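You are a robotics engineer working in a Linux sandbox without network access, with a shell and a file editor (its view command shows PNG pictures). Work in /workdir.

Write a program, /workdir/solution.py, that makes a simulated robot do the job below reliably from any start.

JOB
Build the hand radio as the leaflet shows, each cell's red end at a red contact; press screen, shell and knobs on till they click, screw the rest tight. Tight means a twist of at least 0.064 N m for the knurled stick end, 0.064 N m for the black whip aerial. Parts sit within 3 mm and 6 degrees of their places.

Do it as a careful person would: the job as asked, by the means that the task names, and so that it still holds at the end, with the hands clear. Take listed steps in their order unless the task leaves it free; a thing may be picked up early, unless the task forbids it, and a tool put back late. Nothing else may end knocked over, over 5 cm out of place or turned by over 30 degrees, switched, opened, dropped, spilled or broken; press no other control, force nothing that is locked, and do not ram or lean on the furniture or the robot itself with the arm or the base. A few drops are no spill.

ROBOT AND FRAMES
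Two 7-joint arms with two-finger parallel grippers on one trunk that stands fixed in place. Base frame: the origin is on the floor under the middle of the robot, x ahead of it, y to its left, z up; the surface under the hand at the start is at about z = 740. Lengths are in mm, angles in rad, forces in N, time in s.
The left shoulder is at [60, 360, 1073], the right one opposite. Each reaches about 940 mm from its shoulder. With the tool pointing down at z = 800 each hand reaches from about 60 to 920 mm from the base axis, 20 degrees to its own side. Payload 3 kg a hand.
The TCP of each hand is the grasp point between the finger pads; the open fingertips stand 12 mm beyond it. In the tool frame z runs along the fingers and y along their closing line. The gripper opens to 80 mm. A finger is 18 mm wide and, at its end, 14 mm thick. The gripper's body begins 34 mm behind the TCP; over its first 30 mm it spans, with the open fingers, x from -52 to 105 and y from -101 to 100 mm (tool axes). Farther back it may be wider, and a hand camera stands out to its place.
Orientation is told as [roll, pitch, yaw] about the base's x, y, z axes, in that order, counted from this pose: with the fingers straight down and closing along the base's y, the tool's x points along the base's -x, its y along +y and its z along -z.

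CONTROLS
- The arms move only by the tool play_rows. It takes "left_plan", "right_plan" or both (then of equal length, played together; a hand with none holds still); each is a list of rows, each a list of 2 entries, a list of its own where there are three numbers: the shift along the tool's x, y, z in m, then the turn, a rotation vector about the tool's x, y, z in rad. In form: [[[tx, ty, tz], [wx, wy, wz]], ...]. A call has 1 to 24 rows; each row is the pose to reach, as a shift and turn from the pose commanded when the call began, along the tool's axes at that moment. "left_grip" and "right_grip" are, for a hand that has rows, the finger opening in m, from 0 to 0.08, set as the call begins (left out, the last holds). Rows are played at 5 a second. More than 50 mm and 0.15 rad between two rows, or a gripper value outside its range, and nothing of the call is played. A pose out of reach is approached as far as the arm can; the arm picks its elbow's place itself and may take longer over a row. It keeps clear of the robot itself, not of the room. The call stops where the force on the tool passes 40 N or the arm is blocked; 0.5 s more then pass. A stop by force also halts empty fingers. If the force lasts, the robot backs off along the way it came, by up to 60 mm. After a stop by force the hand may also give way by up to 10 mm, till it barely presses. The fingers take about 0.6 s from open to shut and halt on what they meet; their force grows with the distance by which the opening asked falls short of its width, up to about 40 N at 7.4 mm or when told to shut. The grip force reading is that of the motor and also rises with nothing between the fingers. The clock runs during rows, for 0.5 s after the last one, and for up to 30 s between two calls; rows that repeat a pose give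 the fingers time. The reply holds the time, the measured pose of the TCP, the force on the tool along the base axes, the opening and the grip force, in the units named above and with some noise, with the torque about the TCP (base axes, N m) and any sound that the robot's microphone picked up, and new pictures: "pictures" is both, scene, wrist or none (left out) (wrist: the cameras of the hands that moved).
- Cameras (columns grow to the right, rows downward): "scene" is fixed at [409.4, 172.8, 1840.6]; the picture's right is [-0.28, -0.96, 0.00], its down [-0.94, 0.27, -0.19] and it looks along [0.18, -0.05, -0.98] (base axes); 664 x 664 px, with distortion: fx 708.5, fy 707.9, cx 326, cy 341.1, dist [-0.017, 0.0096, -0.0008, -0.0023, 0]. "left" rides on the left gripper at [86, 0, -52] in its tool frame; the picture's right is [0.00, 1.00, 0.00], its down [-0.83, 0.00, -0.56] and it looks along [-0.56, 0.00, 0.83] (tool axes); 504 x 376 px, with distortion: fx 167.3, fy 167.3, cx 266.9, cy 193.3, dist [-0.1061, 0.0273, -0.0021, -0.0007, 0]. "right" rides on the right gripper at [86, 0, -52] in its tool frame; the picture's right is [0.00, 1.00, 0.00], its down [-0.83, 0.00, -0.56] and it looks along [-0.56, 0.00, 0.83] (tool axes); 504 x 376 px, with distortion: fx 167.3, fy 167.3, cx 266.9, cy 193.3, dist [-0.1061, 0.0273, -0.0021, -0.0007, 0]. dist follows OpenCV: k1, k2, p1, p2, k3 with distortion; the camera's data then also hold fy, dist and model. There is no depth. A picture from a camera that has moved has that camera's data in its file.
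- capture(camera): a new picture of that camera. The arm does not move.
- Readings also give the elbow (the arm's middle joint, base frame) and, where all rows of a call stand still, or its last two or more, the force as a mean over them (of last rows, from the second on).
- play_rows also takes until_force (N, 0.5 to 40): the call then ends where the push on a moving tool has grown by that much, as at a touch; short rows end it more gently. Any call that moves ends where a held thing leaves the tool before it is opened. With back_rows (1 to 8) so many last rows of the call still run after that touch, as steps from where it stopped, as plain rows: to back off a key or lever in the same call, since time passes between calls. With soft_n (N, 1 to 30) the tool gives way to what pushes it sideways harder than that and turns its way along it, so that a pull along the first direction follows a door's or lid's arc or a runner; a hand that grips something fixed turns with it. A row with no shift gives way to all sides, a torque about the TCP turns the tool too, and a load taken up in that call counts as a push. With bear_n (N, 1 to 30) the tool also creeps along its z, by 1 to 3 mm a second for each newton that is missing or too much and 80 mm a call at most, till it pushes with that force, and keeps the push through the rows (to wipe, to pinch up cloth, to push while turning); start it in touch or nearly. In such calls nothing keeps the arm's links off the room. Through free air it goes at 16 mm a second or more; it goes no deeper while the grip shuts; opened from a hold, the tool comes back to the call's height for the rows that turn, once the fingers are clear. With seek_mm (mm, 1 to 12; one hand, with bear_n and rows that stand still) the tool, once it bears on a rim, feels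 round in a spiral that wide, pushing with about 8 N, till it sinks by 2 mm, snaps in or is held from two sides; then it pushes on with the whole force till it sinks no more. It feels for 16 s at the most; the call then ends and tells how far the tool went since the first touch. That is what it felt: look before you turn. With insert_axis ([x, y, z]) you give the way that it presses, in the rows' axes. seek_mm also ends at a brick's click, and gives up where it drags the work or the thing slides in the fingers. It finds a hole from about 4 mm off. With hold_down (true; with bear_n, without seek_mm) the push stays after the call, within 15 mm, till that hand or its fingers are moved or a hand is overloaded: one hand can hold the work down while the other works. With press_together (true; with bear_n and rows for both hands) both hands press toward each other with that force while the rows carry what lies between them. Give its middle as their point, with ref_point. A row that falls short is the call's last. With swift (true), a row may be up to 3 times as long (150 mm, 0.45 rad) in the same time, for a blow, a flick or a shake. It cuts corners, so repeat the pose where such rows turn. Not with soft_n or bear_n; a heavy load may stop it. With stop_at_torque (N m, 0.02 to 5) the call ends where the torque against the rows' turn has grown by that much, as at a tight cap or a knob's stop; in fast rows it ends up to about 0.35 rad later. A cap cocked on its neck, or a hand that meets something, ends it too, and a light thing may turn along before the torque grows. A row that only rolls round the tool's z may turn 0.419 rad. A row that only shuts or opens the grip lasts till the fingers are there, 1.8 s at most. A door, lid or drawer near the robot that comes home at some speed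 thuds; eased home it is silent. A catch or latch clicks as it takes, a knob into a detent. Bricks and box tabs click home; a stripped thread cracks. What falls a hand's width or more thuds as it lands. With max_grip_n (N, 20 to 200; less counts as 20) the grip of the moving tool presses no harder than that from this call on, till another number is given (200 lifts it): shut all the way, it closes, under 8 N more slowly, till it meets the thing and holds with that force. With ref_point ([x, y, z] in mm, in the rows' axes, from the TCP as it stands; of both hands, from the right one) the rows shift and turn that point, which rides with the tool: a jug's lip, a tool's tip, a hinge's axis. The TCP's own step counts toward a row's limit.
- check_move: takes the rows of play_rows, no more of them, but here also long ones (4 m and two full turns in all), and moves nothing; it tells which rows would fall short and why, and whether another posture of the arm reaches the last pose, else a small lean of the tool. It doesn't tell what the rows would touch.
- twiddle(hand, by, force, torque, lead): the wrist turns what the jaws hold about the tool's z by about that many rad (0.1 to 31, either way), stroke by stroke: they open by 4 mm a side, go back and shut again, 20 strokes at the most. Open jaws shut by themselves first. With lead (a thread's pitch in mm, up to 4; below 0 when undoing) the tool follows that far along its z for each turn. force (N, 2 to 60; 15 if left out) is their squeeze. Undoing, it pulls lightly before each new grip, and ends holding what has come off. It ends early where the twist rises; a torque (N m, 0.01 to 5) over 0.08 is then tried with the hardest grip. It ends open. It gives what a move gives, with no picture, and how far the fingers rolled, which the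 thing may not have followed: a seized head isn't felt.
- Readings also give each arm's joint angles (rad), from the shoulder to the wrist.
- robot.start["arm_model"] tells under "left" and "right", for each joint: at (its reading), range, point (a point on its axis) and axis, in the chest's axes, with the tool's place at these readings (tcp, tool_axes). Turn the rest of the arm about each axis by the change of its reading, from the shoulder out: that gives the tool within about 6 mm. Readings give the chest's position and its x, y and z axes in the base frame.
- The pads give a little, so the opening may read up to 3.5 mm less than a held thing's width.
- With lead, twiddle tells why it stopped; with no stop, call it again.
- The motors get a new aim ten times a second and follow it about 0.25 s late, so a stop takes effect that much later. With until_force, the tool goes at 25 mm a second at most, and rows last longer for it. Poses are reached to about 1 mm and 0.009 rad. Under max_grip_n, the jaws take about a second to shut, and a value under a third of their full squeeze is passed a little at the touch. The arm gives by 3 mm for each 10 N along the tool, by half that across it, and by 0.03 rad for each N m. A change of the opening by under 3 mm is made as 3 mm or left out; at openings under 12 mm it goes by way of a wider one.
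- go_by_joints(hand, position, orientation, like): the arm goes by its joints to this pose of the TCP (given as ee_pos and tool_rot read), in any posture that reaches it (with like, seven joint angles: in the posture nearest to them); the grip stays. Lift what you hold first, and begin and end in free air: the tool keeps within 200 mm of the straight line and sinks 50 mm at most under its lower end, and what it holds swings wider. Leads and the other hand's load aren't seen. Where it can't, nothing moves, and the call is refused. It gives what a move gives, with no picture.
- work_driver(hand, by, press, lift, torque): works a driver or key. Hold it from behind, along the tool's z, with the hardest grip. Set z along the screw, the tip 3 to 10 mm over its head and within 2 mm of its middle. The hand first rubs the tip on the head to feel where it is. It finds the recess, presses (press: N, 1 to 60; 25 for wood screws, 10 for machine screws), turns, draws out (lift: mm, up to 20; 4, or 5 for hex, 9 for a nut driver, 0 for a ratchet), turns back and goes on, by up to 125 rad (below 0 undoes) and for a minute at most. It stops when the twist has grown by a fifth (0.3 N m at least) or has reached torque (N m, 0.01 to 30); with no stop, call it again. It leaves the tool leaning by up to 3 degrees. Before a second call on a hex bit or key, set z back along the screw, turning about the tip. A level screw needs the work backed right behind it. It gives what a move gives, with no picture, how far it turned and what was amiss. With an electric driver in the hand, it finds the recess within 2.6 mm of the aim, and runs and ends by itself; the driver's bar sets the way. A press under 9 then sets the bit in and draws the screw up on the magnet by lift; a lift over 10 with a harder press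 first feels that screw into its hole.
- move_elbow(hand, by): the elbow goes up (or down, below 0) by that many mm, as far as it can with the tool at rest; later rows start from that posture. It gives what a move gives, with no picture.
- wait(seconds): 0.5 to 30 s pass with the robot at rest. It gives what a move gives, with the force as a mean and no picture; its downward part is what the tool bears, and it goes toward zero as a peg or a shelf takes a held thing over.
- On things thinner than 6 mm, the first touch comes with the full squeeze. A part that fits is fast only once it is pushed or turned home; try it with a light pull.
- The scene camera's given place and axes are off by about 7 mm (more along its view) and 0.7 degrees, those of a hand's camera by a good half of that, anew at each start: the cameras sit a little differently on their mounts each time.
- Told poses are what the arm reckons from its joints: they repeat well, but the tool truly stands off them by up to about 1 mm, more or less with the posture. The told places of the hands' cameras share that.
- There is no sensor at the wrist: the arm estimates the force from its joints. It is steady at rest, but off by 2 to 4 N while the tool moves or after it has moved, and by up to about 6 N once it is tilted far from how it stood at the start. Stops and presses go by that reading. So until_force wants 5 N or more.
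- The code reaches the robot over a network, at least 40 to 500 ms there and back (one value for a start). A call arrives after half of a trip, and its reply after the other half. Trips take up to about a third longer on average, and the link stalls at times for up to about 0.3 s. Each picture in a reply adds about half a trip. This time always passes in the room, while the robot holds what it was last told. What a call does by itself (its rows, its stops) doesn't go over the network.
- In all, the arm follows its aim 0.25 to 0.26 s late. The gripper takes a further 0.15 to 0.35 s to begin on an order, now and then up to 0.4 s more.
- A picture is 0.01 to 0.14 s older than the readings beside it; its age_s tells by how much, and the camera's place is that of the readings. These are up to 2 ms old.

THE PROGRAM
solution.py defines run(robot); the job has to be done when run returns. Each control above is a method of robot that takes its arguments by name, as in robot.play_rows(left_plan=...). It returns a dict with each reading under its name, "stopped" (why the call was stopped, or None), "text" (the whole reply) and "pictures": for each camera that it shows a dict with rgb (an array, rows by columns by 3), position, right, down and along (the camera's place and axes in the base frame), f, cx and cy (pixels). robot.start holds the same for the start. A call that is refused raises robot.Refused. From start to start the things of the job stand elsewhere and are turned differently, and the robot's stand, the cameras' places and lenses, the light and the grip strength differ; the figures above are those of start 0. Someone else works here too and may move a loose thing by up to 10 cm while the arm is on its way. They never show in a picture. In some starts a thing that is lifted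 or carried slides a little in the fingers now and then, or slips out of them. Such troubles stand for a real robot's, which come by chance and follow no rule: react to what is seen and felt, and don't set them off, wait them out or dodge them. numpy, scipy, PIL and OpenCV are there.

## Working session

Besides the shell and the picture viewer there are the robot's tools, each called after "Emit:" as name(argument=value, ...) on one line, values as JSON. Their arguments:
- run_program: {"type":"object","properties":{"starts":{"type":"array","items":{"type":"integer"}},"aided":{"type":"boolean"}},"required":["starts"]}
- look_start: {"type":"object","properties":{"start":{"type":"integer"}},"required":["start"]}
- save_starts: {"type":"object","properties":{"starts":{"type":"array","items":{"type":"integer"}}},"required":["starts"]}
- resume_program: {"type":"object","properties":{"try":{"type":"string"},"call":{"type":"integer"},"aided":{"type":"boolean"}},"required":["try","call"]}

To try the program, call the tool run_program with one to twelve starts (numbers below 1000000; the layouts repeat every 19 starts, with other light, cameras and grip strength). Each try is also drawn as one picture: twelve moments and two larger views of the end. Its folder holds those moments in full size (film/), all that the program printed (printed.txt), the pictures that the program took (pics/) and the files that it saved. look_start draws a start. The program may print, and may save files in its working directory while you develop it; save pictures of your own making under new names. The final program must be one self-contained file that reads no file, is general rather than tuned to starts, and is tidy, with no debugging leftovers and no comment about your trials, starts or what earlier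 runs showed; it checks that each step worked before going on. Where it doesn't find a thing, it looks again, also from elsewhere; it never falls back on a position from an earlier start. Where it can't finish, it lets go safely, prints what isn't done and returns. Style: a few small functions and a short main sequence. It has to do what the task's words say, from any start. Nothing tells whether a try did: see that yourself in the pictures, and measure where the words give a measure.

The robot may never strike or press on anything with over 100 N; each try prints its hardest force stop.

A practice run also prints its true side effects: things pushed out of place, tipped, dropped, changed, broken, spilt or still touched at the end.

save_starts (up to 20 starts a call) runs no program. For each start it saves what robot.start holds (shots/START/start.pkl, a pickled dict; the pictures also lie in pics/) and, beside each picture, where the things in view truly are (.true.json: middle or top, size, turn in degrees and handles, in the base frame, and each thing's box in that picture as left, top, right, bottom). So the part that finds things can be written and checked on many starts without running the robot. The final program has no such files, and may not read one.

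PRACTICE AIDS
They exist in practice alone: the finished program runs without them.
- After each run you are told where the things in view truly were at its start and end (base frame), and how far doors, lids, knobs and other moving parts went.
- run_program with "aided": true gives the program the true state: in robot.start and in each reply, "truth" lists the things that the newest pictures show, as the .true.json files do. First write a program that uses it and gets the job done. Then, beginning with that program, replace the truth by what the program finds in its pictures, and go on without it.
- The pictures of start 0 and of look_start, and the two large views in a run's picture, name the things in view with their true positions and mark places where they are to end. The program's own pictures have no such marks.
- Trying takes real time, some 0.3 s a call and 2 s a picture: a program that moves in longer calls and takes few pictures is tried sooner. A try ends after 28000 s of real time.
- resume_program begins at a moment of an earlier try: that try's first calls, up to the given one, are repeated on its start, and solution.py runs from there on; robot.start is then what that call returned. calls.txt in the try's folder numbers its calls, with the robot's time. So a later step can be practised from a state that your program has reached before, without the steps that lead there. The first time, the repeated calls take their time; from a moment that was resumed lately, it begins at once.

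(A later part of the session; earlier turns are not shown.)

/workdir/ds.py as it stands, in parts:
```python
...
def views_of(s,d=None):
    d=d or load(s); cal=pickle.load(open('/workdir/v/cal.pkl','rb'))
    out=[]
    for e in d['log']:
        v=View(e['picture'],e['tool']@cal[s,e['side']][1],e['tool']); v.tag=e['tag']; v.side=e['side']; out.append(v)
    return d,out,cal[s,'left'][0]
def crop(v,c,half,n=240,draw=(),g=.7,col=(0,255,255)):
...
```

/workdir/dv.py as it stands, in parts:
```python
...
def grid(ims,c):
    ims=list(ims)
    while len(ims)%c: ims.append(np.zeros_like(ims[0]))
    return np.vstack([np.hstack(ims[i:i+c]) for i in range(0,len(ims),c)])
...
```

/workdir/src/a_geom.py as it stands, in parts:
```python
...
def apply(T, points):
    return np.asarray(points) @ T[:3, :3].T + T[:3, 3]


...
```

```bash
cd /workdir && cat src/d_arm.py src/e_plan.py
```

```text
from c_see import *  # DEV


# ---------------------------------------------------------------- the arms

class Trouble(Exception):
    """A step did not go as planned."""


class Chain:
    """The joints of one arm."""

    def __init__(self, start, side):
        model = start["arm_model"][side]
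        chest = pose(start["chest position"], np.transpose(start["chest axes"]))
        self.at = np.array(model["at"])
        self.low, self.high = np.transpose(model["range"])
        self.points = apply(chest, model["point"])
        self.axes = unit(np.array(model["axis"]) @ chest[:3, :3].T)
        self.tool = chest @ pose(model["tcp"], np.transpose(model["tool_axes"]))

    def forward(self, q):
        """For rows of joint angles: the tool's poses, and the points and directions of the axes."""
        T = np.tile(np.eye(4), (len(q), 1, 1))
        points, axes = np.empty((2, len(q), 7, 3))
        for k, (point, axis) in enumerate(zip(self.points, self.axes)):
            points[:, k], axes[:, k] = T[:, :3, :3] @ point + T[:, :3, 3], T[:, :3, :3] @ axis
            K, a = cross(np.eye(3), axis), (q[:, k] - self.at[k])[:, None, None]
            step = np.tile(np.eye(4), (len(q), 1, 1))
            step[:, :3, :3] += np.sin(a) * K + (1 - np.cos(a)) * (K @ K)
            step[:, :3, 3] = point - step[:, :3, :3] @ point
            T = T @ step
        return T @ self.tool, points, axes

    def solve(self, goals, seeds=None):
        """For each pose the joint angles, with the elbow up, and how awkward they are (inf: out of reach)."""
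        goals = np.reshape(goals, (-1, 4, 4))
        low, high = self.low + .12, self.high - .12
        low[3] = .62
        if seeds is None:
            way = goals[:, :2, 3] - self.points[0, :2]
            seeds = np.tile([0, .5, 0, 1.8, 0, .8, 0], (len(goals), 1))
            seeds[:, 0] = np.arctan2(way[:, 1], way[:, 0]) * self.axes[0, 2]
            tools, _, axes = self.forward(seeds)
            rest = goals[:, :3, :3] @ tools[:, :3, :3].transpose(0, 2, 1)
            quat = Rotation.from_matrix(rest).as_quat()
            spin = 2 * np.arctan2(np.sum(quat[:, :3] * axes[:, 6], 1), quat[:, 3])
            first = (low[6] + high[6]) / 2 - np.pi
            seeds[:, 6] = (spin - first) % (2 * np.pi) + first
        q = np.clip(np.broadcast_to(seeds, (len(goals), 7)), low, high)
        for k in range(26):
            tools, points, axes = self.forward(q)
            miss = np.c_[(goals[:, :3, 3] - tools[:, :3, 3]) / 300, Rotation.from_matrix(
                goals[:, :3, :3] @ tools[:, :3, :3].transpose(0, 2, 1)).as_rotvec()]
            J = np.concatenate([cross(axes, tools[:, None, :3, 3] - points) / 300, axes], 2).transpose(0, 2, 1)
            free = np.where((q <= low) | (q >= high), .02, 1.) if k % 3 else np.ones_like(q)
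            pull = -q * [0, 0, .5, 0, .05, 0, 0] * (k < 16) * free
            JW = J * free[:, None]
            gain = np.linalg.solve(JW @ J.transpose(0, 2, 1) + (.02 if k < 6 else 2e-4) * np.eye(6),
                                   miss[..., None] - J @ pull[..., None])
            step = pull + (JW.transpose(0, 2, 1) @ gain)[..., 0]
            q = np.clip(q + step / np.maximum(1, np.abs(step).max(1) / .5)[:, None], low, high)
        cramp = np.maximum(0, .3 - np.minimum(q - low, high - q)).sum(1) * 3 + .3 * np.abs(q[:, 2])
        return q, np.where(norm(miss) < .003, cramp, np.inf)


def hand_clearance(bench, tool, cloud, opening, stroke=0., shifts=np.zeros((1, 3)), most=30.):
    """How far the hand, at each of the shifts along its axes, stays from the bench and the cloud."""
    middles, halves = hand_boxes(opening, stroke)
    corners = (middles[:, None] + halves[:, None] * BOX_POINTS).reshape(-1, 3)
    gaps = bench.room(apply(tool, corners + shifts[:, None])).min(1)
    cloud = apply(inv(tool), cloud[norm(cloud - tool[:3, 3]) < 220])
    for middle, half in zip(middles, halves):
        near = cloud[np.all((cloud > middle - half + shifts.min(0) - most)
                            & (cloud < middle + half + shifts.max(0) + most), 1)]
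        gaps = np.minimum(gaps, (np.abs(near - middle - shifts[:, None]) - half).max(2).min(1, initial=most))
    return gaps


class Arm:
    """One arm with its hand and camera."""

    def __init__(self, robot, side, bench):
        self.robot, self.side, self.bench = robot, side, bench
        self.chain = Chain(robot.start, side)
        self.other = self.held = self.hold = None
        self.read(robot.start)
        self.aim = self.tool
        self.mount = inv(self.tool) @ camera_pose(robot.start["pictures"][side])
        self.home = pose((370, 480 * np.sign(self.chain.points[0, 1]), 1000)) @ DOWN

    def read(self, reply):
        turn = Rotation.from_euler("xyz", reply[self.side + "_tool_rot"]).as_matrix()
        self.tool = pose(reply[self.side + "_ee_pos"], turn) @ DOWN
        self.joints = np.array(reply[self.side + "_joint angles"])
        self.opening = reply[self.side + "_gripper_width"]
        self.force = np.array(reply[self.side + "_contact_force"])
        if self.held:
            self.held.T = self.tool @ self.hold
        return reply

    def play(self, poses, grip=None, **options):
        """Plays one call of rows through the given poses."""
        steps = [inv(self.aim) @ T for T in poses]
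        options[self.side + "_plan"] = [[(T[:3, 3] / 1000).tolist(), rotvec(T).tolist()] for T in steps]
        if grip is not None:
            options[self.side + "_grip"] = float(np.clip(grip, 0, 80)) / 1000
        reply = self.read(self.robot.play_rows(**options))
        self.aim = self.tool if reply["stopped"] or "bear_n" in options else poses[-1]
        return reply

    def line(self, goal, step=40., **options):
        """Moves the tool straight to a pose."""
        way = np.r_[goal[:3, 3] - self.aim[:3, 3], rotvec(goal @ inv(self.aim))]
        n = int(max(norm(way[:3]) / step, norm(way[3:]) / .13)) + 1
        poses = [nudged(self.aim, way * k / n) for k in range(1, n + 1)]
        for k in range(0, n, 24):
            reply = self.play(poses[k:k + 24], **options)
            if reply["stopped"]:
                break
        return reply

    def look(self):
        picture = self.play([self.aim], pictures="wrist")["pictures"][self.side]
        return View(picture, self.tool @ self.mount, self.tool, self.opening)

    def clearance(self, tool, cloud, joints):
        """How far the arm's links stay from the bench and the cloud."""
        points = self.chain.forward(joints[None])[1][0]
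        links = np.r_[spread(points[3], points[4], 60), points[4:5], apply(tool, [-207 * Z, -150 * Z])]
        return min(self.bench.room(links).min(), norm(links[:, None] - cloud[::8]).min()) - 68

    def path_clearance(self, q0, q1, cloud):
        """The least clearance while the joints run evenly from q0 to q1."""
        qs = q0 + np.outer(np.linspace(0, 1, int(np.abs(q1 - q0)[:6].max() * 14 + abs(q1 - q0)[6] * 4) + 4), q1 - q0)
        gaps = []
        for q, tool in zip(qs[1:-1], self.chain.forward(qs[1:-1])[0]):
            gaps += [self.clearance(tool, cloud, q), hand_clearance(self.bench, tool, cloud, self.opening)[0]]
            if self.held:
                load = apply(tool @ self.hold, self.held.kind.shape.corners[::3])
                gaps += [self.bench.room(load).min(), norm(load[:, None] - cloud[::3]).min() - 5]
        return min(gaps)

    def jump(self, goal, joints):
        reply = self.read(self.robot.go_by_joints(
            hand=self.side, position=goal[:3, 3].tolist(), like=joints.tolist(),
            orientation=Rotation.from_matrix((goal @ DOWN)[:3, :3]).as_euler("xyz").tolist()))
        self.aim = self.tool if reply["stopped"] else goal
        if reply["stopped"]:
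            raise Trouble(f"the {self.side} arm was stopped on its way")

    def travel(self, goal, joints=None):
        """Goes to a pose through free air, over higher ground where the direct way is tight."""
        if goal is not self.home:
            self.other.park()
        joints = self.chain.solve(goal)[0][0] if joints is None else joints
        cloud, best = self.bench.cloud(self.held), None
        for rise, back in ((0, 0), (90, 0), (130, 30), (190, 90), (240, 180)):
            stops = [(self.tool, self.joints)]
            for T, q in ((self.tool, self.joints), (goal, joints)) if rise else ():
                via = nudged(T, np.r_[-back * unit(T[:3, 3] - self.chain.points[0])[:2],
                                      max(0, self.bench.tray[2, 3] + rise - T[2, 3]), 0, 0, 0])
                if norm(via[:3, 3] - T[:3, 3]) > 1:
                    q = self.chain.solve(via, q)[0]
                    stops.append((self.chain.forward(q)[0][0], q[0]))
            stops.append((goal, joints))
            gaps = [self.path_clearance(a[1], b[1], cloud) for a, b in zip(stops, stops[1:])]
            if best is None or min(gaps) > best[0] + 2:
                best = min(gaps), stops
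            if best[0] > 14:
                break
        for T, q in best[1][1:]:
            self.jump(T, q)

    def park(self):
        if norm(self.tool[:3, 3] - self.home[:3, 3]) > 20:
            self.travel(self.home)
from d_arm import *  # DEV


# ---------------------------------------------------------------- planning

HOVER = 45
SPINS = np.arange(12) * np.pi / 6


def viewpoint(arm, target, radius, seen=(), like=None, near=95., but=None, along=None):
    """A pose like a given one from which the hand's camera sees a ball whole, from a new side or along a line."""
    like = arm.tool if like is None else like
    heading, options = np.arctan2(-like[1, 0], -like[0, 0]), []
    for spin, tilt in itertools.product(heading + SPINS, (0, .3, .55)):
        turn = turned(Z * spin) @ turned(-Y * tilt) @ DOWN
        cost = norm(rotvec(turn @ inv(like))) * .35
        for ahead, aside, far in itertools.product((.1, .32, .55), (-.7, -.35, 0, .35, .7), (1, 1.3, 1.7)):
            if abs(ahead - .32) + radius / (near * far) < .52 or (ahead == .32 and not aside):
                ray = turn[:3, :3] @ unit(np.array([-np.tan(ahead), aside, 1]))
                gain = min([1., *(np.arccos(min(1, ray @ r)) for r in seen)]) if along is None else 2 * ray @ along
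                options.append((cost - 2 * gain + far + 4 * max(0, ray[2] + .66) + .1 * abs(aside),
                                target - near * far * ray - turn[:3, :3] @ arm.mount[:3, 3], turn))
    options.sort(key=lambda option: option[0])
    cloud, others = arm.bench.cloud(), arm.bench.cloud(but)
    others = others[(norm(others - target) < 130) & (norm(others - target) > radius)]
    for k in range(0, len(options), 120):
        poses = [pose(at, turn[:3, :3]) for _, at, turn in options[k:k + 120]]
        for T, q, cramp in zip(poses, *arm.chain.solve(poses)):
            if cramp < 1 and min(arm.clearance(T, cloud, q), hand_clearance(arm.bench, T, cloud, arm.opening)) > 16:
                sight = spread(target, apply(T, arm.mount[:3, 3]), 6)
                if but is None or k > 300 or norm(sight[:, None] - others).min(initial=99) > 7:
                    return T, q
    raise Trouble("there is no place to look from")


class Grip:
    """A way to lay the fingers on a part: their axes in its frame, and the shifts that the TCP may take."""

    def __init__(self, part, closing, pitch):
        shape = part.kind.shape
        low, high = shape.solids[0].low, shape.solids[0].high
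        middle = (low.mean(0) + high.mean(0)) / 2
        along = turned(closing * pitch)[:3, :3] @ unit(cross(closing, cross(closing, part.T[2, :3])))
        self.part, self.width = part, np.ptp(np.r_[low, high] @ closing)
        self.frame = pose(middle, np.transpose([cross(closing, along), closing, along]))
        self.pick = part.T @ self.frame
        self.shifts = None

    def prepare(self, bench, cloud):
        """Weighs the shifts by how well the pads hold there and how clear the hand stays."""
        solid, closing = self.part.kind.shape.solids[0], self.frame[:3, 1]
        flat = self.part.kind.fold != ROUND or abs(closing[2]) > .5
        patch = spread(solid.low.mean(0), solid.high.mean(0), 1)
        if flat:
            patch = np.array([p[:3] for p in solid.skin(1.4) if p[3:] @ closing > .99])
        patch = apply(inv(self.frame), patch)
        shifts = np.array([(x, 0, z) for x in np.arange(-22, 23, 1.) for z in np.arange(-26, 12, 1.)])
        shifts = shifts[(shifts[:, 0] % 2 == 0) | (self.width < 13)]
        on = patch - shifts[:, None]
        touch = np.clip(np.minimum(9 - np.abs(on[..., 0]), np.minimum(12 - on[..., 2], on[..., 2] + 9)) / 3, 0, 1)
        share = touch.sum(1) / (65 if flat else 12)
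        shifts, touch, share = (a[share > .3] for a in (shifts, touch, share))
        self.centres = apply(self.frame, touch @ patch / touch.sum(1)[:, None])
        off_middle = np.abs(touch @ patch[:, 0] / touch.sum(1) - shifts[:, 0])
        self.costs, self.shifts = 2 * np.maximum(0, 1 - share) + .4 / (1 + share) + .02 * off_middle, shifts
        own = apply(inv(self.frame), self.part.kind.shape.dots)
        own = own[(np.abs(own[:, 1]) > self.width / 2 + 1) | (own[:, 2] < shifts[:, 2].min() - 9)]
        self.weigh(hand_clearance(bench, self.pick, apply(self.pick, own), self.width + 2, 10, shifts, 3), 1, 1.5)
        if len(self.shifts):
            self.weigh(hand_clearance(bench, self.pick, cloud, self.width, 6, self.shifts, 3), .8, 2.5)

    def weigh(self, gaps, least, ample):
        self.costs = self.costs + .25 * np.maximum(0, ample - gaps)
        self.shifts, self.costs, self.centres = (a[gaps > least] for a in (self.shifts, self.costs, self.centres))

    def best_hold(self, goal, bench, cloud):
        """The cost, and the part's pose in the hand, of the best shift for setting it down at a goal."""
        if self.shifts is None:
            self.prepare(bench, cloud)
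        if not len(self.shifts):
            return np.inf, None
        gaps = hand_clearance(bench, goal @ self.frame, cloud, self.width, 4, self.shifts, 2)
        lever = norm(((self.centres - self.part.kind.shape.middle) @ goal[:3, :3].T)[:, :2])
        costs = np.where(gaps > .3, self.costs + lever / 25 + .3 * np.maximum(0, 1.5 - gaps), np.inf)
        return costs.min(), inv(self.frame @ pose(self.shifts[costs.argmin()]))


def grips(part):
    """The grips that come at a part from above, with the fingers closing about level."""
    T, closings = part.T, [X, Y, -X, -Y]
    if part.kind.fold == ROUND:
        level = unit(cross(T[2, :3], Z)) if lean(T) > .02 else X
        closings = [level, -level] if lean(T) > .2 else [turned(Z * spin)[:3, :3] @ level for spin in SPINS]
    pitches = np.arange(-10, 11) * np.pi / 36 if lean(T) > .5 else np.arange(-4, 5) * np.pi / 18
    found = [Grip(part, c, pitch) for c in closings + [Z, -Z] if abs(T[2, :3] @ c) < .42
             for pitch in pitches + upright_pitch(T, c, lean(T) < .5)]
    return [grip for grip in found if grip.pick[2, 2] < -.6 and grip.width < 70]


def upright_pitch(T, closing, wanted):
    """The pitch at which a grip runs along the axis of a part that leans."""
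    return wanted * np.arcsin(cross(unit(cross(closing, cross(closing, T[2, :3]))), -Z * np.sign(T[2, 2])) @ closing)


class Carry:
    """A plan: which arm takes a part how, and where to."""

    def __init__(self, cost, arm, grip, hold, goal):
        self.cost, self.arm, self.width, self.hold, self.goal = cost, arm, grip.width, hold, goal


def plan_carry(part, goals_for, arms, bench):
    """The cheapest way to carry a part to one of the goals, with costs, that each grip has; None if none."""
    cloud, options, plans = bench.cloud(part), [], []
    candidates = [(grip, goals) for grip in grips(part) for goals in [goals_for(grip)] if goals]
    for arm in arms if candidates else ():
        cramps = reach_costs(arm, [grip.pick for grip, _ in candidates], cloud)
        options += [(cost + cramp + .6 * lean(grip.pick) + .08 * np.arccos(np.clip(
            grip.pick[:3, 1] @ (goal @ grip.frame)[:3, 1], -1, 1)), arm, grip, goal)
            for (grip, goals), cramp in zip(candidates, cramps) if cramp < np.inf for cost, goal in goals]
    options.sort(key=lambda option: option[0])
    while options and (not plans or options[0][0] < min(plan.cost for plan in plans) - .4) and len(plans) < 30:
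        options = [option for option in options if option[2].shifts is None or len(option[2].shifts)]
        batch, options = options[:60], options[60:]
        for arm in arms:
            mine = [option for option in batch if option[1] is arm]
            for (cost, _, grip, goal), cramp in zip(mine, reach_costs(arm, [o[3] @ o[2].frame for o in mine], cloud)):
                if cost + cramp < min([np.inf] + [plan.cost - .1 for plan in plans]):
                    extra, hold = grip.best_hold(goal, bench, cloud)
                    plans += [Carry(cost + cramp + extra, arm, grip, hold, goal)] * int(extra < np.inf)
    return min(plans, key=lambda plan: plan.cost, default=None)


def reach_costs(arm, tools, cloud):
    """How awkward it is for an arm to come down to each pose; inf where it cannot."""
    if not tools:
        return []
    joints, low = arm.chain.solve([pose(Z * 8) @ T for T in tools])
    high = arm.chain.solve([pose(Z * (HOVER + 12)) @ T for T in tools], joints)[1]
    return [cost if cost < 2 and arm.clearance(T, cloud, q) > 5 else np.inf
            for T, q, cost in zip(tools, joints, np.maximum(low, high))]


def seat_goals(kind, seat, most_lean):
    """For each grip, the ways to end in a seat with the hand nearly upright."""
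    def goals(grip):
        ends = [seat @ twin for twin in kind.twins[::1 + (kind.fold == ROUND)]]
        if lean(seat) > 1:
            roll = np.arctan2(*-seat[2, 1::-1]) - np.arctan2(*grip.frame[1::-1, 2])
            ends = [seat @ turned(Z * roll)] * int(abs(grip.frame[2, 1]) < .5)
        return [(3 * lean(end @ grip.frame), end) for end in ends if (end @ grip.frame)[2, 2] < -np.cos(most_lean)]
    return goals


def rest_goals(kind, up, spot, bench, askew):
    """For each grip, the ways to set the part down at a spot, with `up` on top or at most `askew` off it."""
    def goals(grip):
        found, wanted = [], up @ grip.frame[:3, :3]
        for off, drop in itertools.product((0, .09, -.09, .17, -.17, .26, -.26), (.3, 3) if askew else (.3,)):
            tilt = np.arctan2(wanted[0], -wanted[2]) + off
            if abs(off) <= askew and abs(wanted[1]) < .1 and abs(tilt) < .93:
                T = turned(Y * tilt) @ DOWN @ inv(grip.frame)
                T = pose(spot - apply(T, kind.shape.middle)) @ T
                T = pose(Z * (drop - bench.hover(kind.shape, T))) @ T
                found += [(4 * abs(off) + .1 * drop + .6 * abs(tilt), pose(spot, Z * spin) @ pose(-spot) @ T)
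                          for spin in SPINS]
        return found
    return goals


def free_spots(bench, part, toward):
    """A few clear and level places for setting a part down, the best first."""
    x, y = np.meshgrid(np.arange(-300., 100, 12), np.arange(-420., 420, 12))
    points = apply(bench.tray, np.c_[x.ravel(), y.ravel(), 0 * x.ravel()])
    points[:, 2] = bench.ground(points)
    radius = part.kind.shape.size / 2
    room = cKDTree(bench.cloud(part)[:, :2]).query(points[:, :2])[0] - radius
    level = bench.ground(points, radius + 12) == bench.ground(points, -radius - 12)
    costs = np.where(level & (room > 28), norm((points - toward)[:, :2]) / 120 - np.minimum(room, 75) / 40, np.inf)
    spots = []
    while len(spots) < 3 and costs.min() < np.inf:
        spots.append(points[costs.argmin()])
        costs[norm(points - spots[-1]) < 60] = np.inf
    return spots
```

```bash
cd /workdir && cat solution.py ds.py dv.py t10.py fake.py t5.py t2.py; ls runs; ls runs/006_start0 | head
```

```text
import os,sys,time,pickle
def run(robot):
    sys.path[:0]=['/workdir','/workdir/src']
    import e_plan as m
    from e_plan import np,pose,X,Y,Z,Kind,Part,Shape,box,unit,turned,DOWN,apply
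    tr=robot.start['truth']
    sh=[t for t in tr if t['name']=='upper radio shell'][0]['centre']
    bench=m.Bench(pose((sh[0]-5,sh[1]+245,749)))
    for t in tr:
        s=t['size']; lo,hi=t['foot_top_z']
        if t['tilt']>20 and 'cell' not in t['name']: s=[max(s)]*3
        p=Part(Kind(t['name'],Shape(box(s[0],s[1],0,hi-lo,'x'),gap=4),1,[Z]),pose((*t['centre'][:2],lo),Z*np.radians(t['yaw'])))
        bench.parts.append(p)
    L,R=[m.Arm(robot,s,bench) for s in('left','right')]; L.other,R.other=R,L
    log=[]
    def look(a,tag):
        v=a.look(); log.append(dict(tag=tag,side=a.side,picture=v.picture,tool=v.tool,opening=v.opening,q=a.joints)); return v
    try:
      for a,sg in((L,1),(R,-1)):
        for x,y in((-170,320),(-10,350),(110,270),(60,90),(-150,100)):
            for lean in(0,.2,.4,.6):
                T=bench.tray@pose((x,y*sg+(20 if sg>0 else 30),150),-Y*lean)@DOWN
                q,c=a.chain.solve(T)
                if c[0]<1: break
            a.travel(T,q[0]); look(a,'survey')
        seen=[]
        d=bench.tray[:2,3]-a.chain.points[0,:2]; az=np.arctan2(d[1],d[0])
        for spin,lean in((-1.5*sg,0),(0,.55),(0,0),(1.5*sg,0)):
            like=turned(Z*(az+spin))@turned(-Y*lean)@DOWN
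            T,q=m.viewpoint(a,apply(bench.tray,(0,0,10)),ranges=(125,150,180),like=like)
            a.travel(T,q); look(a,'tray')
        for i,p in sorted(enumerate(bench.parts),key=lambda e:e[1].middle[0]):
            if (p.middle[1]>0)!=(sg>0): continue
            seen=[]
            for k in range(3):
                T,q=m.viewpoint(a,p.middle,seen,but=p,like=DOWN if k==0 else None,**({'ranges':(140,170)} if 'shell' in p.kind.name else {}))
                a.travel(T,q); v=look(a,i); seen.append(unit(p.middle-v.camera[:3,3]))
    finally:
        pickle.dump(dict(log=log,truth=tr,mount={a.side:a.mount for a in(L,R)},tray=bench.tray,start=robot.start),open('log.pkl','wb'))
import sys; sys.path[:0]=['/workdir','/workdir/src']
import pickle,numpy as np,cv2
from dv import grid,gam
STARTS=[0,1,2,4,5,6,7,10,13,14,15,16]
def load(s): return pickle.load(open(f'/workdir/runs/006_start{s}/log.pkl','rb'))
from c_see import *
np.set_printoptions(precision=2,suppress=True,linewidth=220)
def views_of(s,d=None):
    d=d or load(s); cal=pickle.load(open('/workdir/v/cal.pkl','rb'))
    out=[]
    for e in d['log']:
        v=View(e['picture'],e['tool']@cal[s,e['side']][1],e['tool']); v.tag=e['tag']; v.side=e['side']; out.append(v)
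    return d,out,cal[s,'left'][0]
def crop(v,c,half,n=240,draw=(),g=.7,col=(0,255,255)):
    c=np.array(c,float); dd=unit(c-v.eye); up=Z if abs(dd[2])<.995 else v.camera[:3,1]
    r=unit(np.cross(dd,up)); dn=np.cross(dd,r); k=(np.arange(n)+.5-n/2)/n*2*half
    uv=v.project(c+k[None,:,None]*r+k[:,None,None]*dn).astype(np.float32)
    im=gam(cv2.remap(np.ascontiguousarray(v.picture['rgb'][...,::-1]),uv[...,0],uv[...,1],cv2.INTER_CUBIC),g)
    for sh,T in draw:
        P=sh.outline(T,v.eye)[0]; q=P-v.eye; q=q*(norm(c-v.eye)/(q@dd))[:,None]
        for a,b in zip(q@r,q@dn):
            cv2.circle(im,(int((a/half+1)*n/2*16-8),int((b/half+1)*n/2*16-8)),12,col,-1,cv2.LINE_AA,4)
    return im
def label(im,t): cv2.putText(im,str(t),(3,13),0,.45,(255,255,255),3); cv2.putText(im,str(t),(3,13),0,.45,(0,0,0)); return im
NAMES={'round cell':CELL,'red stick gimbal':RED_GIMBAL,'blue stick gimbal':BLUE_GIMBAL,'trim pot':POT,'small speaker':SPEAKER,'main circuit board':BOARD,'sender module':SENDER,'radio screen':SCREEN,'upper radio shell':SHELL,'orange trim knob':KNOB,'knurled stick end':STICK,'black whip aerial':AERIAL}
import numpy as np,cv2,pickle,json
def Kof(p): return np.array([[p['f'],0,p['cx']],[0,p['fy'],p['cy']],[0,0,1.]])
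def proj(p,X):
    X=np.atleast_2d(np.array(X,float))
    c=(X-p['position'])@np.array([p['right'],p['down'],p['along']]).T
    return cv2.projectPoints(c,np.zeros(3),np.zeros(3),Kof(p),np.array(p['dist'],float))[0][:,0]
def virt(p,T,half,n=400):
    """virtual upright pinhole view centred on T"""
    T=np.array(T,float); d=T-p['position']; d/=np.linalg.norm(d)
    up=np.array([0,0,1.]) if abs(d[2])<.995 else np.array(p['down'])
    r=np.cross(d,up); r/=np.linalg.norm(r); dn=np.cross(d,r)
    g=(np.arange(n)+.5-n/2)/n*2*half
    X=T+g[None,:,None]*r+g[:,None,None]*dn
    uv=proj(p,X.reshape(-1,3)).reshape(n,n,2).astype(np.float32)
    return cv2.remap(np.ascontiguousarray(p['rgb'][:,:,::-1]),uv[...,0],uv[...,1],cv2.INTER_CUBIC)
def grid(ims,c):
    ims=list(ims)
    while len(ims)%c: ims.append(np.zeros_like(ims[0]))
    return np.vstack([np.hstack(ims[i:i+c]) for i in range(0,len(ims),c)])
def truth(s):
    d={}
    for c in ['scene','left','right']:
        for t in json.load(open(f'/workdir/shots/{s%19}/pics/000_{c}.true.json'))['things']:
            d[(t['name'],tuple(t['centre']))]=t
    return list(d.values())
def gam(im,g=.7): return (255*(im/255.)**g).astype(np.uint8)
from ds import *
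from e_plan import *
import time
class Rb: pass
def seats():
    S=[(CELL,pose((-44,y,16),X*np.pi/2)@pose(-CELL.shape.middle)) for y in(48.5,-48.5)]
    S+=[(k,pose(p)) for k,p in[(SENDER,(45,0,4.5)),(SPEAKER,(-43,0,4.5)),(BOARD,(1.5,0,8.5)),(SCREEN,(-8.6,0,10)),(POT,(42,58,4.5)),(POT,(42,-58,4.5)),(RED_GIMBAL,(0,50,4.5)),(BLUE_GIMBAL,(0,-50,4.5)),(SHELL,(0,0,11.9)),(KNOB,(42,58,36)),(KNOB,(42,-58,36)),(STICK,(0,50,43)),(STICK,(0,-50,43)),(AERIAL,(45,0,36))]]
    return S
def show(p,part):
    G=inv(p.hold); pk=part.T@G; pl=p.goal@G
    return f"{p.arm.side[0]} c{p.cost:.2f} w{p.width:.0f} tcp{G[:3,3].round(0)} close{G[:3,1].round(1)} lean {np.degrees(lean(pk)):.0f}/{np.degrees(lean(pl)):.0f} tilt {np.degrees(lean(p.goal)):.0f}"
for s in map(int,sys.argv[1:]):
    d,vs,tray=views_of(s); B=Bench(tray); r=Rb(); r.start=d['start']; arms=[Arm(r,h,B) for h in('left','right')]
    for i,t in enumerate(d['truth']):
        K=NAMES[t['name']]; sc,T=match(K,np.array(t['centre']),[v for v in vs if v.tag==i],B); B.parts.append(Part(K,T,sc))
    print('start',s)
    for K,S in seats():
        S=tray@S; part=min([p for p in B.parts if p.kind is K and not p.seated],key=lambda p:norm(p.middle-S[:3,3]))
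        for k in range(3):
            t0=time.process_time()
            p=plan_carry(part,seat_goals(K,S,.2),arms,B)
            if p: (p.cost>1.3 or k) and print(' ',K.name,show(p,part),round(time.process_time()-t0,1)); break
            for up in (Z,part.T[2,:3]) if K is not CELL else (unit(part.T[2,:3]*[1,1,0]),):
              for sp in free_spots(B,part,np.array([480,0,0])):
                p=plan_carry(part,rest_goals(K,up,sp,B,.27*(up is Z and lean(part.T)>.6)),arms,B)
                if p: break
              if p: break
            if not p: print('  FAIL',K.name,apply(inv(tray),part.middle),part.T[:3,2]); break
            print('   park',K.name,part.middle.round(),round(np.degrees(lean(part.T))),show(p,part),sp.round(),round(time.process_time()-t0,1)); part.T=levelled(K,p.goal)[0]; part.T[2,3]-=B.hover(K.shape,part.T)
        part.T=S; part.seated=True
import sys,pickle,time; sys.path[:0]=['/workdir/src']
from d_arm import *
import dv
class Fake:
    class Refused(Exception): pass
    def __init__(s,n):
        s.start=pickle.load(open(f'/workdir/shots/{n}/start.pkl','rb')); s.start['truth']=dv.truth(n); s.r=dict(s.start); s.n=0; s.t=0
        s.C={h:Chain(s.start,h) for h in('left','right')}
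    def set(s,h,T,q):
        s.r[h+'_ee_pos']=T[:3,3]; s.r[h+'_tool_rot']=Rotation.from_matrix((T@DOWN)[:3,:3]).as_euler('xyz'); s.r[h+'_joint angles']=q; s.n+=1
        return dict(s.r)
    def go_by_joints(s,hand,position,orientation,like):
        s.t+=.8+1.4*np.abs(np.array(like)-s.r[hand+'_joint angles']).max()
        return s.set(hand,pose(position,Rotation.from_euler('xyz',orientation).as_matrix())@DOWN,np.array(like))
    def play_rows(s,**k):
        s.t+=.8; return dict(s.r)
if __name__=='__main__':
    import solution,os; os.chdir('/tmp')
    for n in map(int,sys.argv[1:]):
        t=time.time(); f=Fake(n); solution.run(f); print(n,f.n,f.t,time.time()-t)
from ds import *
import time
mode=sys.argv[1]; rng=np.random.default_rng(0); ims=[]; res={}; T0={}
for s in STARTS[int(sys.argv[2])::2]:
    d,vs,tray=views_of(s); B=Bench(tray); line=''
    for i,t in enumerate(d['truth']):
        K=NAMES[t['name']]; c=np.array(t['centre']); V=[v for v in vs if v.tag==i] if mode=='close' else [v for v in vs if v.tag in('survey','tray')]
        t0=time.process_time()
        sc,T=match(K,c+np.r_[rng.uniform(-6,6,2),0],V,B)
        T0.setdefault(K.name,[]).append(time.process_time()-t0)
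        tilt=np.degrees(np.arccos(T[2,2])); err=apply(T,K.shape.middle)-c
        res.setdefault(K.name,[]).append(sc)
        if norm(err)>2 or (K is not CELL and abs(tilt-t['tilt'])>4) or sc<.3:
            print(s,K.name,round(sc,2),err,round(tilt),t['tilt'])
            V=sorted([v for v in V if v.shows(c)],key=lambda v:norm(v.eye-c))
            ims+=[label(crop(v,c,K.shape.size*.8,170,[(K.shape,T)]),f'{s} {sc:.2f}') for v in V[:3]]
for k in res: print(k,np.sort(res[k])[[0,len(res[k])//2]],'t',np.mean(T0[k]).round(2))
if ims: cv2.imwrite(f'v/a{sys.argv[2]}.png',grid(ims[:72],9))
from ds import *
from c_see import *
import time
np.set_printoptions(precision=2,suppress=True,linewidth=200)
out={}
for s in STARTS:
    d=load(s); t0=time.time()
    P=d['start']['pictures']
    vs=[View(P['scene'],camera_pose(P['scene']))]+[View(P[h],camera_pose(P[h]),camera_pose(P[h])@inv(d['mount'][h])) for h in('left','right')]
    T=find_mat(vs,740)
    print(s,'mat',T[:3,3]-d['tray'][:3,3],rotvec(T)[2],round(time.time()-t0,2))
    for h in('left','right'):
        t0=time.time()
        vs=[View(e['picture'],e['tool']@d['mount'][h],e['tool']) for e in d['log'] if e['side']==h and (e['tag']=='tray')]
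        vs+=[View(e['picture'],e['tool']@d['mount'][h],e['tool']) for e in d['log'] if e['side']==h and (e['tag']=='survey')][3:4]
        tr,M,sh=calibrate(vs,T)
        D=inv(d['mount'][h])@M
        print('   ',h[0],tr[:3,3]-d['tray'][:3,3],round(rotvec(tr)[2]*1e3,1),D[:3,3],rotvec(D)*1e3,round(sh,2),round(time.time()-t0,2))
        out[s,h]=tr,M
pickle.dump(out,open('v/cal.pkl','wb'))
002_start14
003_start0
004_start2
004_start8
005_start11
006_start0
006_start1
006_start10
006_start13
006_start14
006_start15
006_start16
006_start2
006_start4
006_start5
006_start6
006_start7
calls.txt
film
film.png
log.pkl
pics
printed.txt
solution.py
```

View /workdir/start0/pics/000_scene.png

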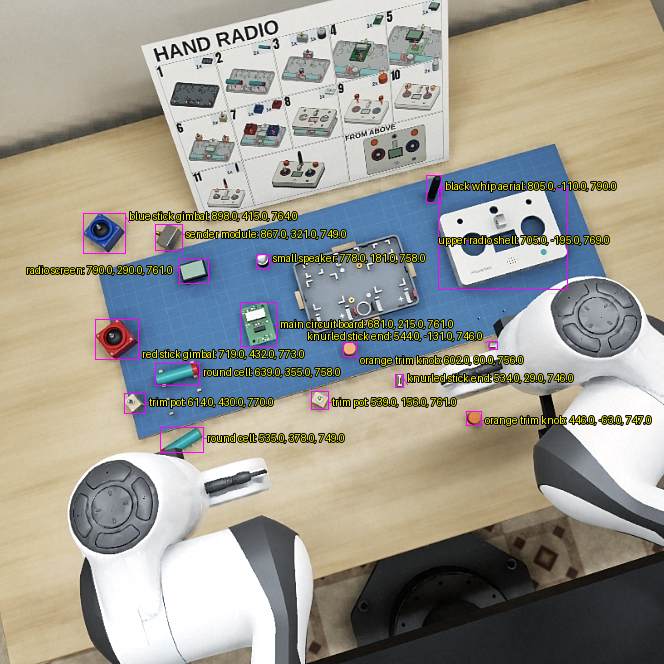

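```bash
cd /workdir && ls v | head -80; cat runs/006_start0/printed.txt | head -30; head -20 runs/006_start0/calls.txt; cat > t11.py <<'E'
from ds import *
d,vs,tray=views_of(0)
V=[v for v in vs if v.tag=='tray']
cv2.imwrite('v/a.png',grid([crop(v,apply(tray,(0,0,8)),105,520) for v in V[:6]],3))
print(d['truth'][0]); print([ (t['name'],t['centre'],t['tilt']) for t in d['truth']])
E
OMP_NUM_THREADS=1 python t11.py
```

```text
T2.pkl
a.png
a0.png
a1.png
b.png
cal.pkl
cols.pkl
d_aerial.png
d_board.png
d_cell.png
d_end.png
d_gimbal.png
d_knob.png
d_module.png
d_pot.png
d_screen.png
d_shell.png
d_speaker.png
m0.png
m1.png
m2.png
o0
o1
prof
1 4.9 s go_by_joints
2 6.7 s go_by_joints
3 7.6 s play_rows
4 9.7 s go_by_joints
5 10.7 s play_rows
6 12.8 s go_by_joints
7 13.8 s play_rows
8 15.4 s go_by_joints
9 16.4 s play_rows
10 19.0 s go_by_joints
11 19.9 s play_rows
12 23.5 s go_by_joints
13 24.4 s play_rows
14 27.5 s go_by_joints
15 28.5 s play_rows
16 31.3 s go_by_joints
17 32.3 s play_rows
18 35.3 s go_by_joints
19 36.3 s play_rows
20 38.6 s go_by_joints
{'name': 'round cell', 'centre': [535.0, 378.0, 749.0], 'size': [65.0, 18.0, 18.0], 'yaw': 106.0, 'tilt': 171, 'foot_top_z': [739.0, 759.0]}
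[('round cell', [535.0, 378.0, 749.0], 171), ('red stick gimbal', [719.0, 432.0, 773.0], 0), ('trim pot', [539.0, 156.0, 761.0], 0), ('round cell', [639.0, 355.0, 758.0], 3), ('blue stick gimbal', [898.0, 415.0, 764.0], 0), ('trim pot', [614.0, 430.0, 770.0], 0), ('small speaker', [778.0, 181.0, 758.0], 0), ('main circuit board', [681.0, 215.0, 761.0], 0), ('sender module', [867.0, 321.0, 749.0], 110), ('radio screen', [790.0, 290.0, 761.0], 0), ('upper radio shell', [705.0, -195.0, 769.0], 0), ('orange trim knob', [602.0, 90.0, 756.0], 0), ('orange trim knob', [446.0, -63.0, 747.0], 0), ('knurled stick end', [534.0, 29.0, 746.0], 90), ('knurled stick end', [544.0, -131.0, 746.0], 90), ('black whip aerial', [805.0, -110.0, 790.0], 0)]
```

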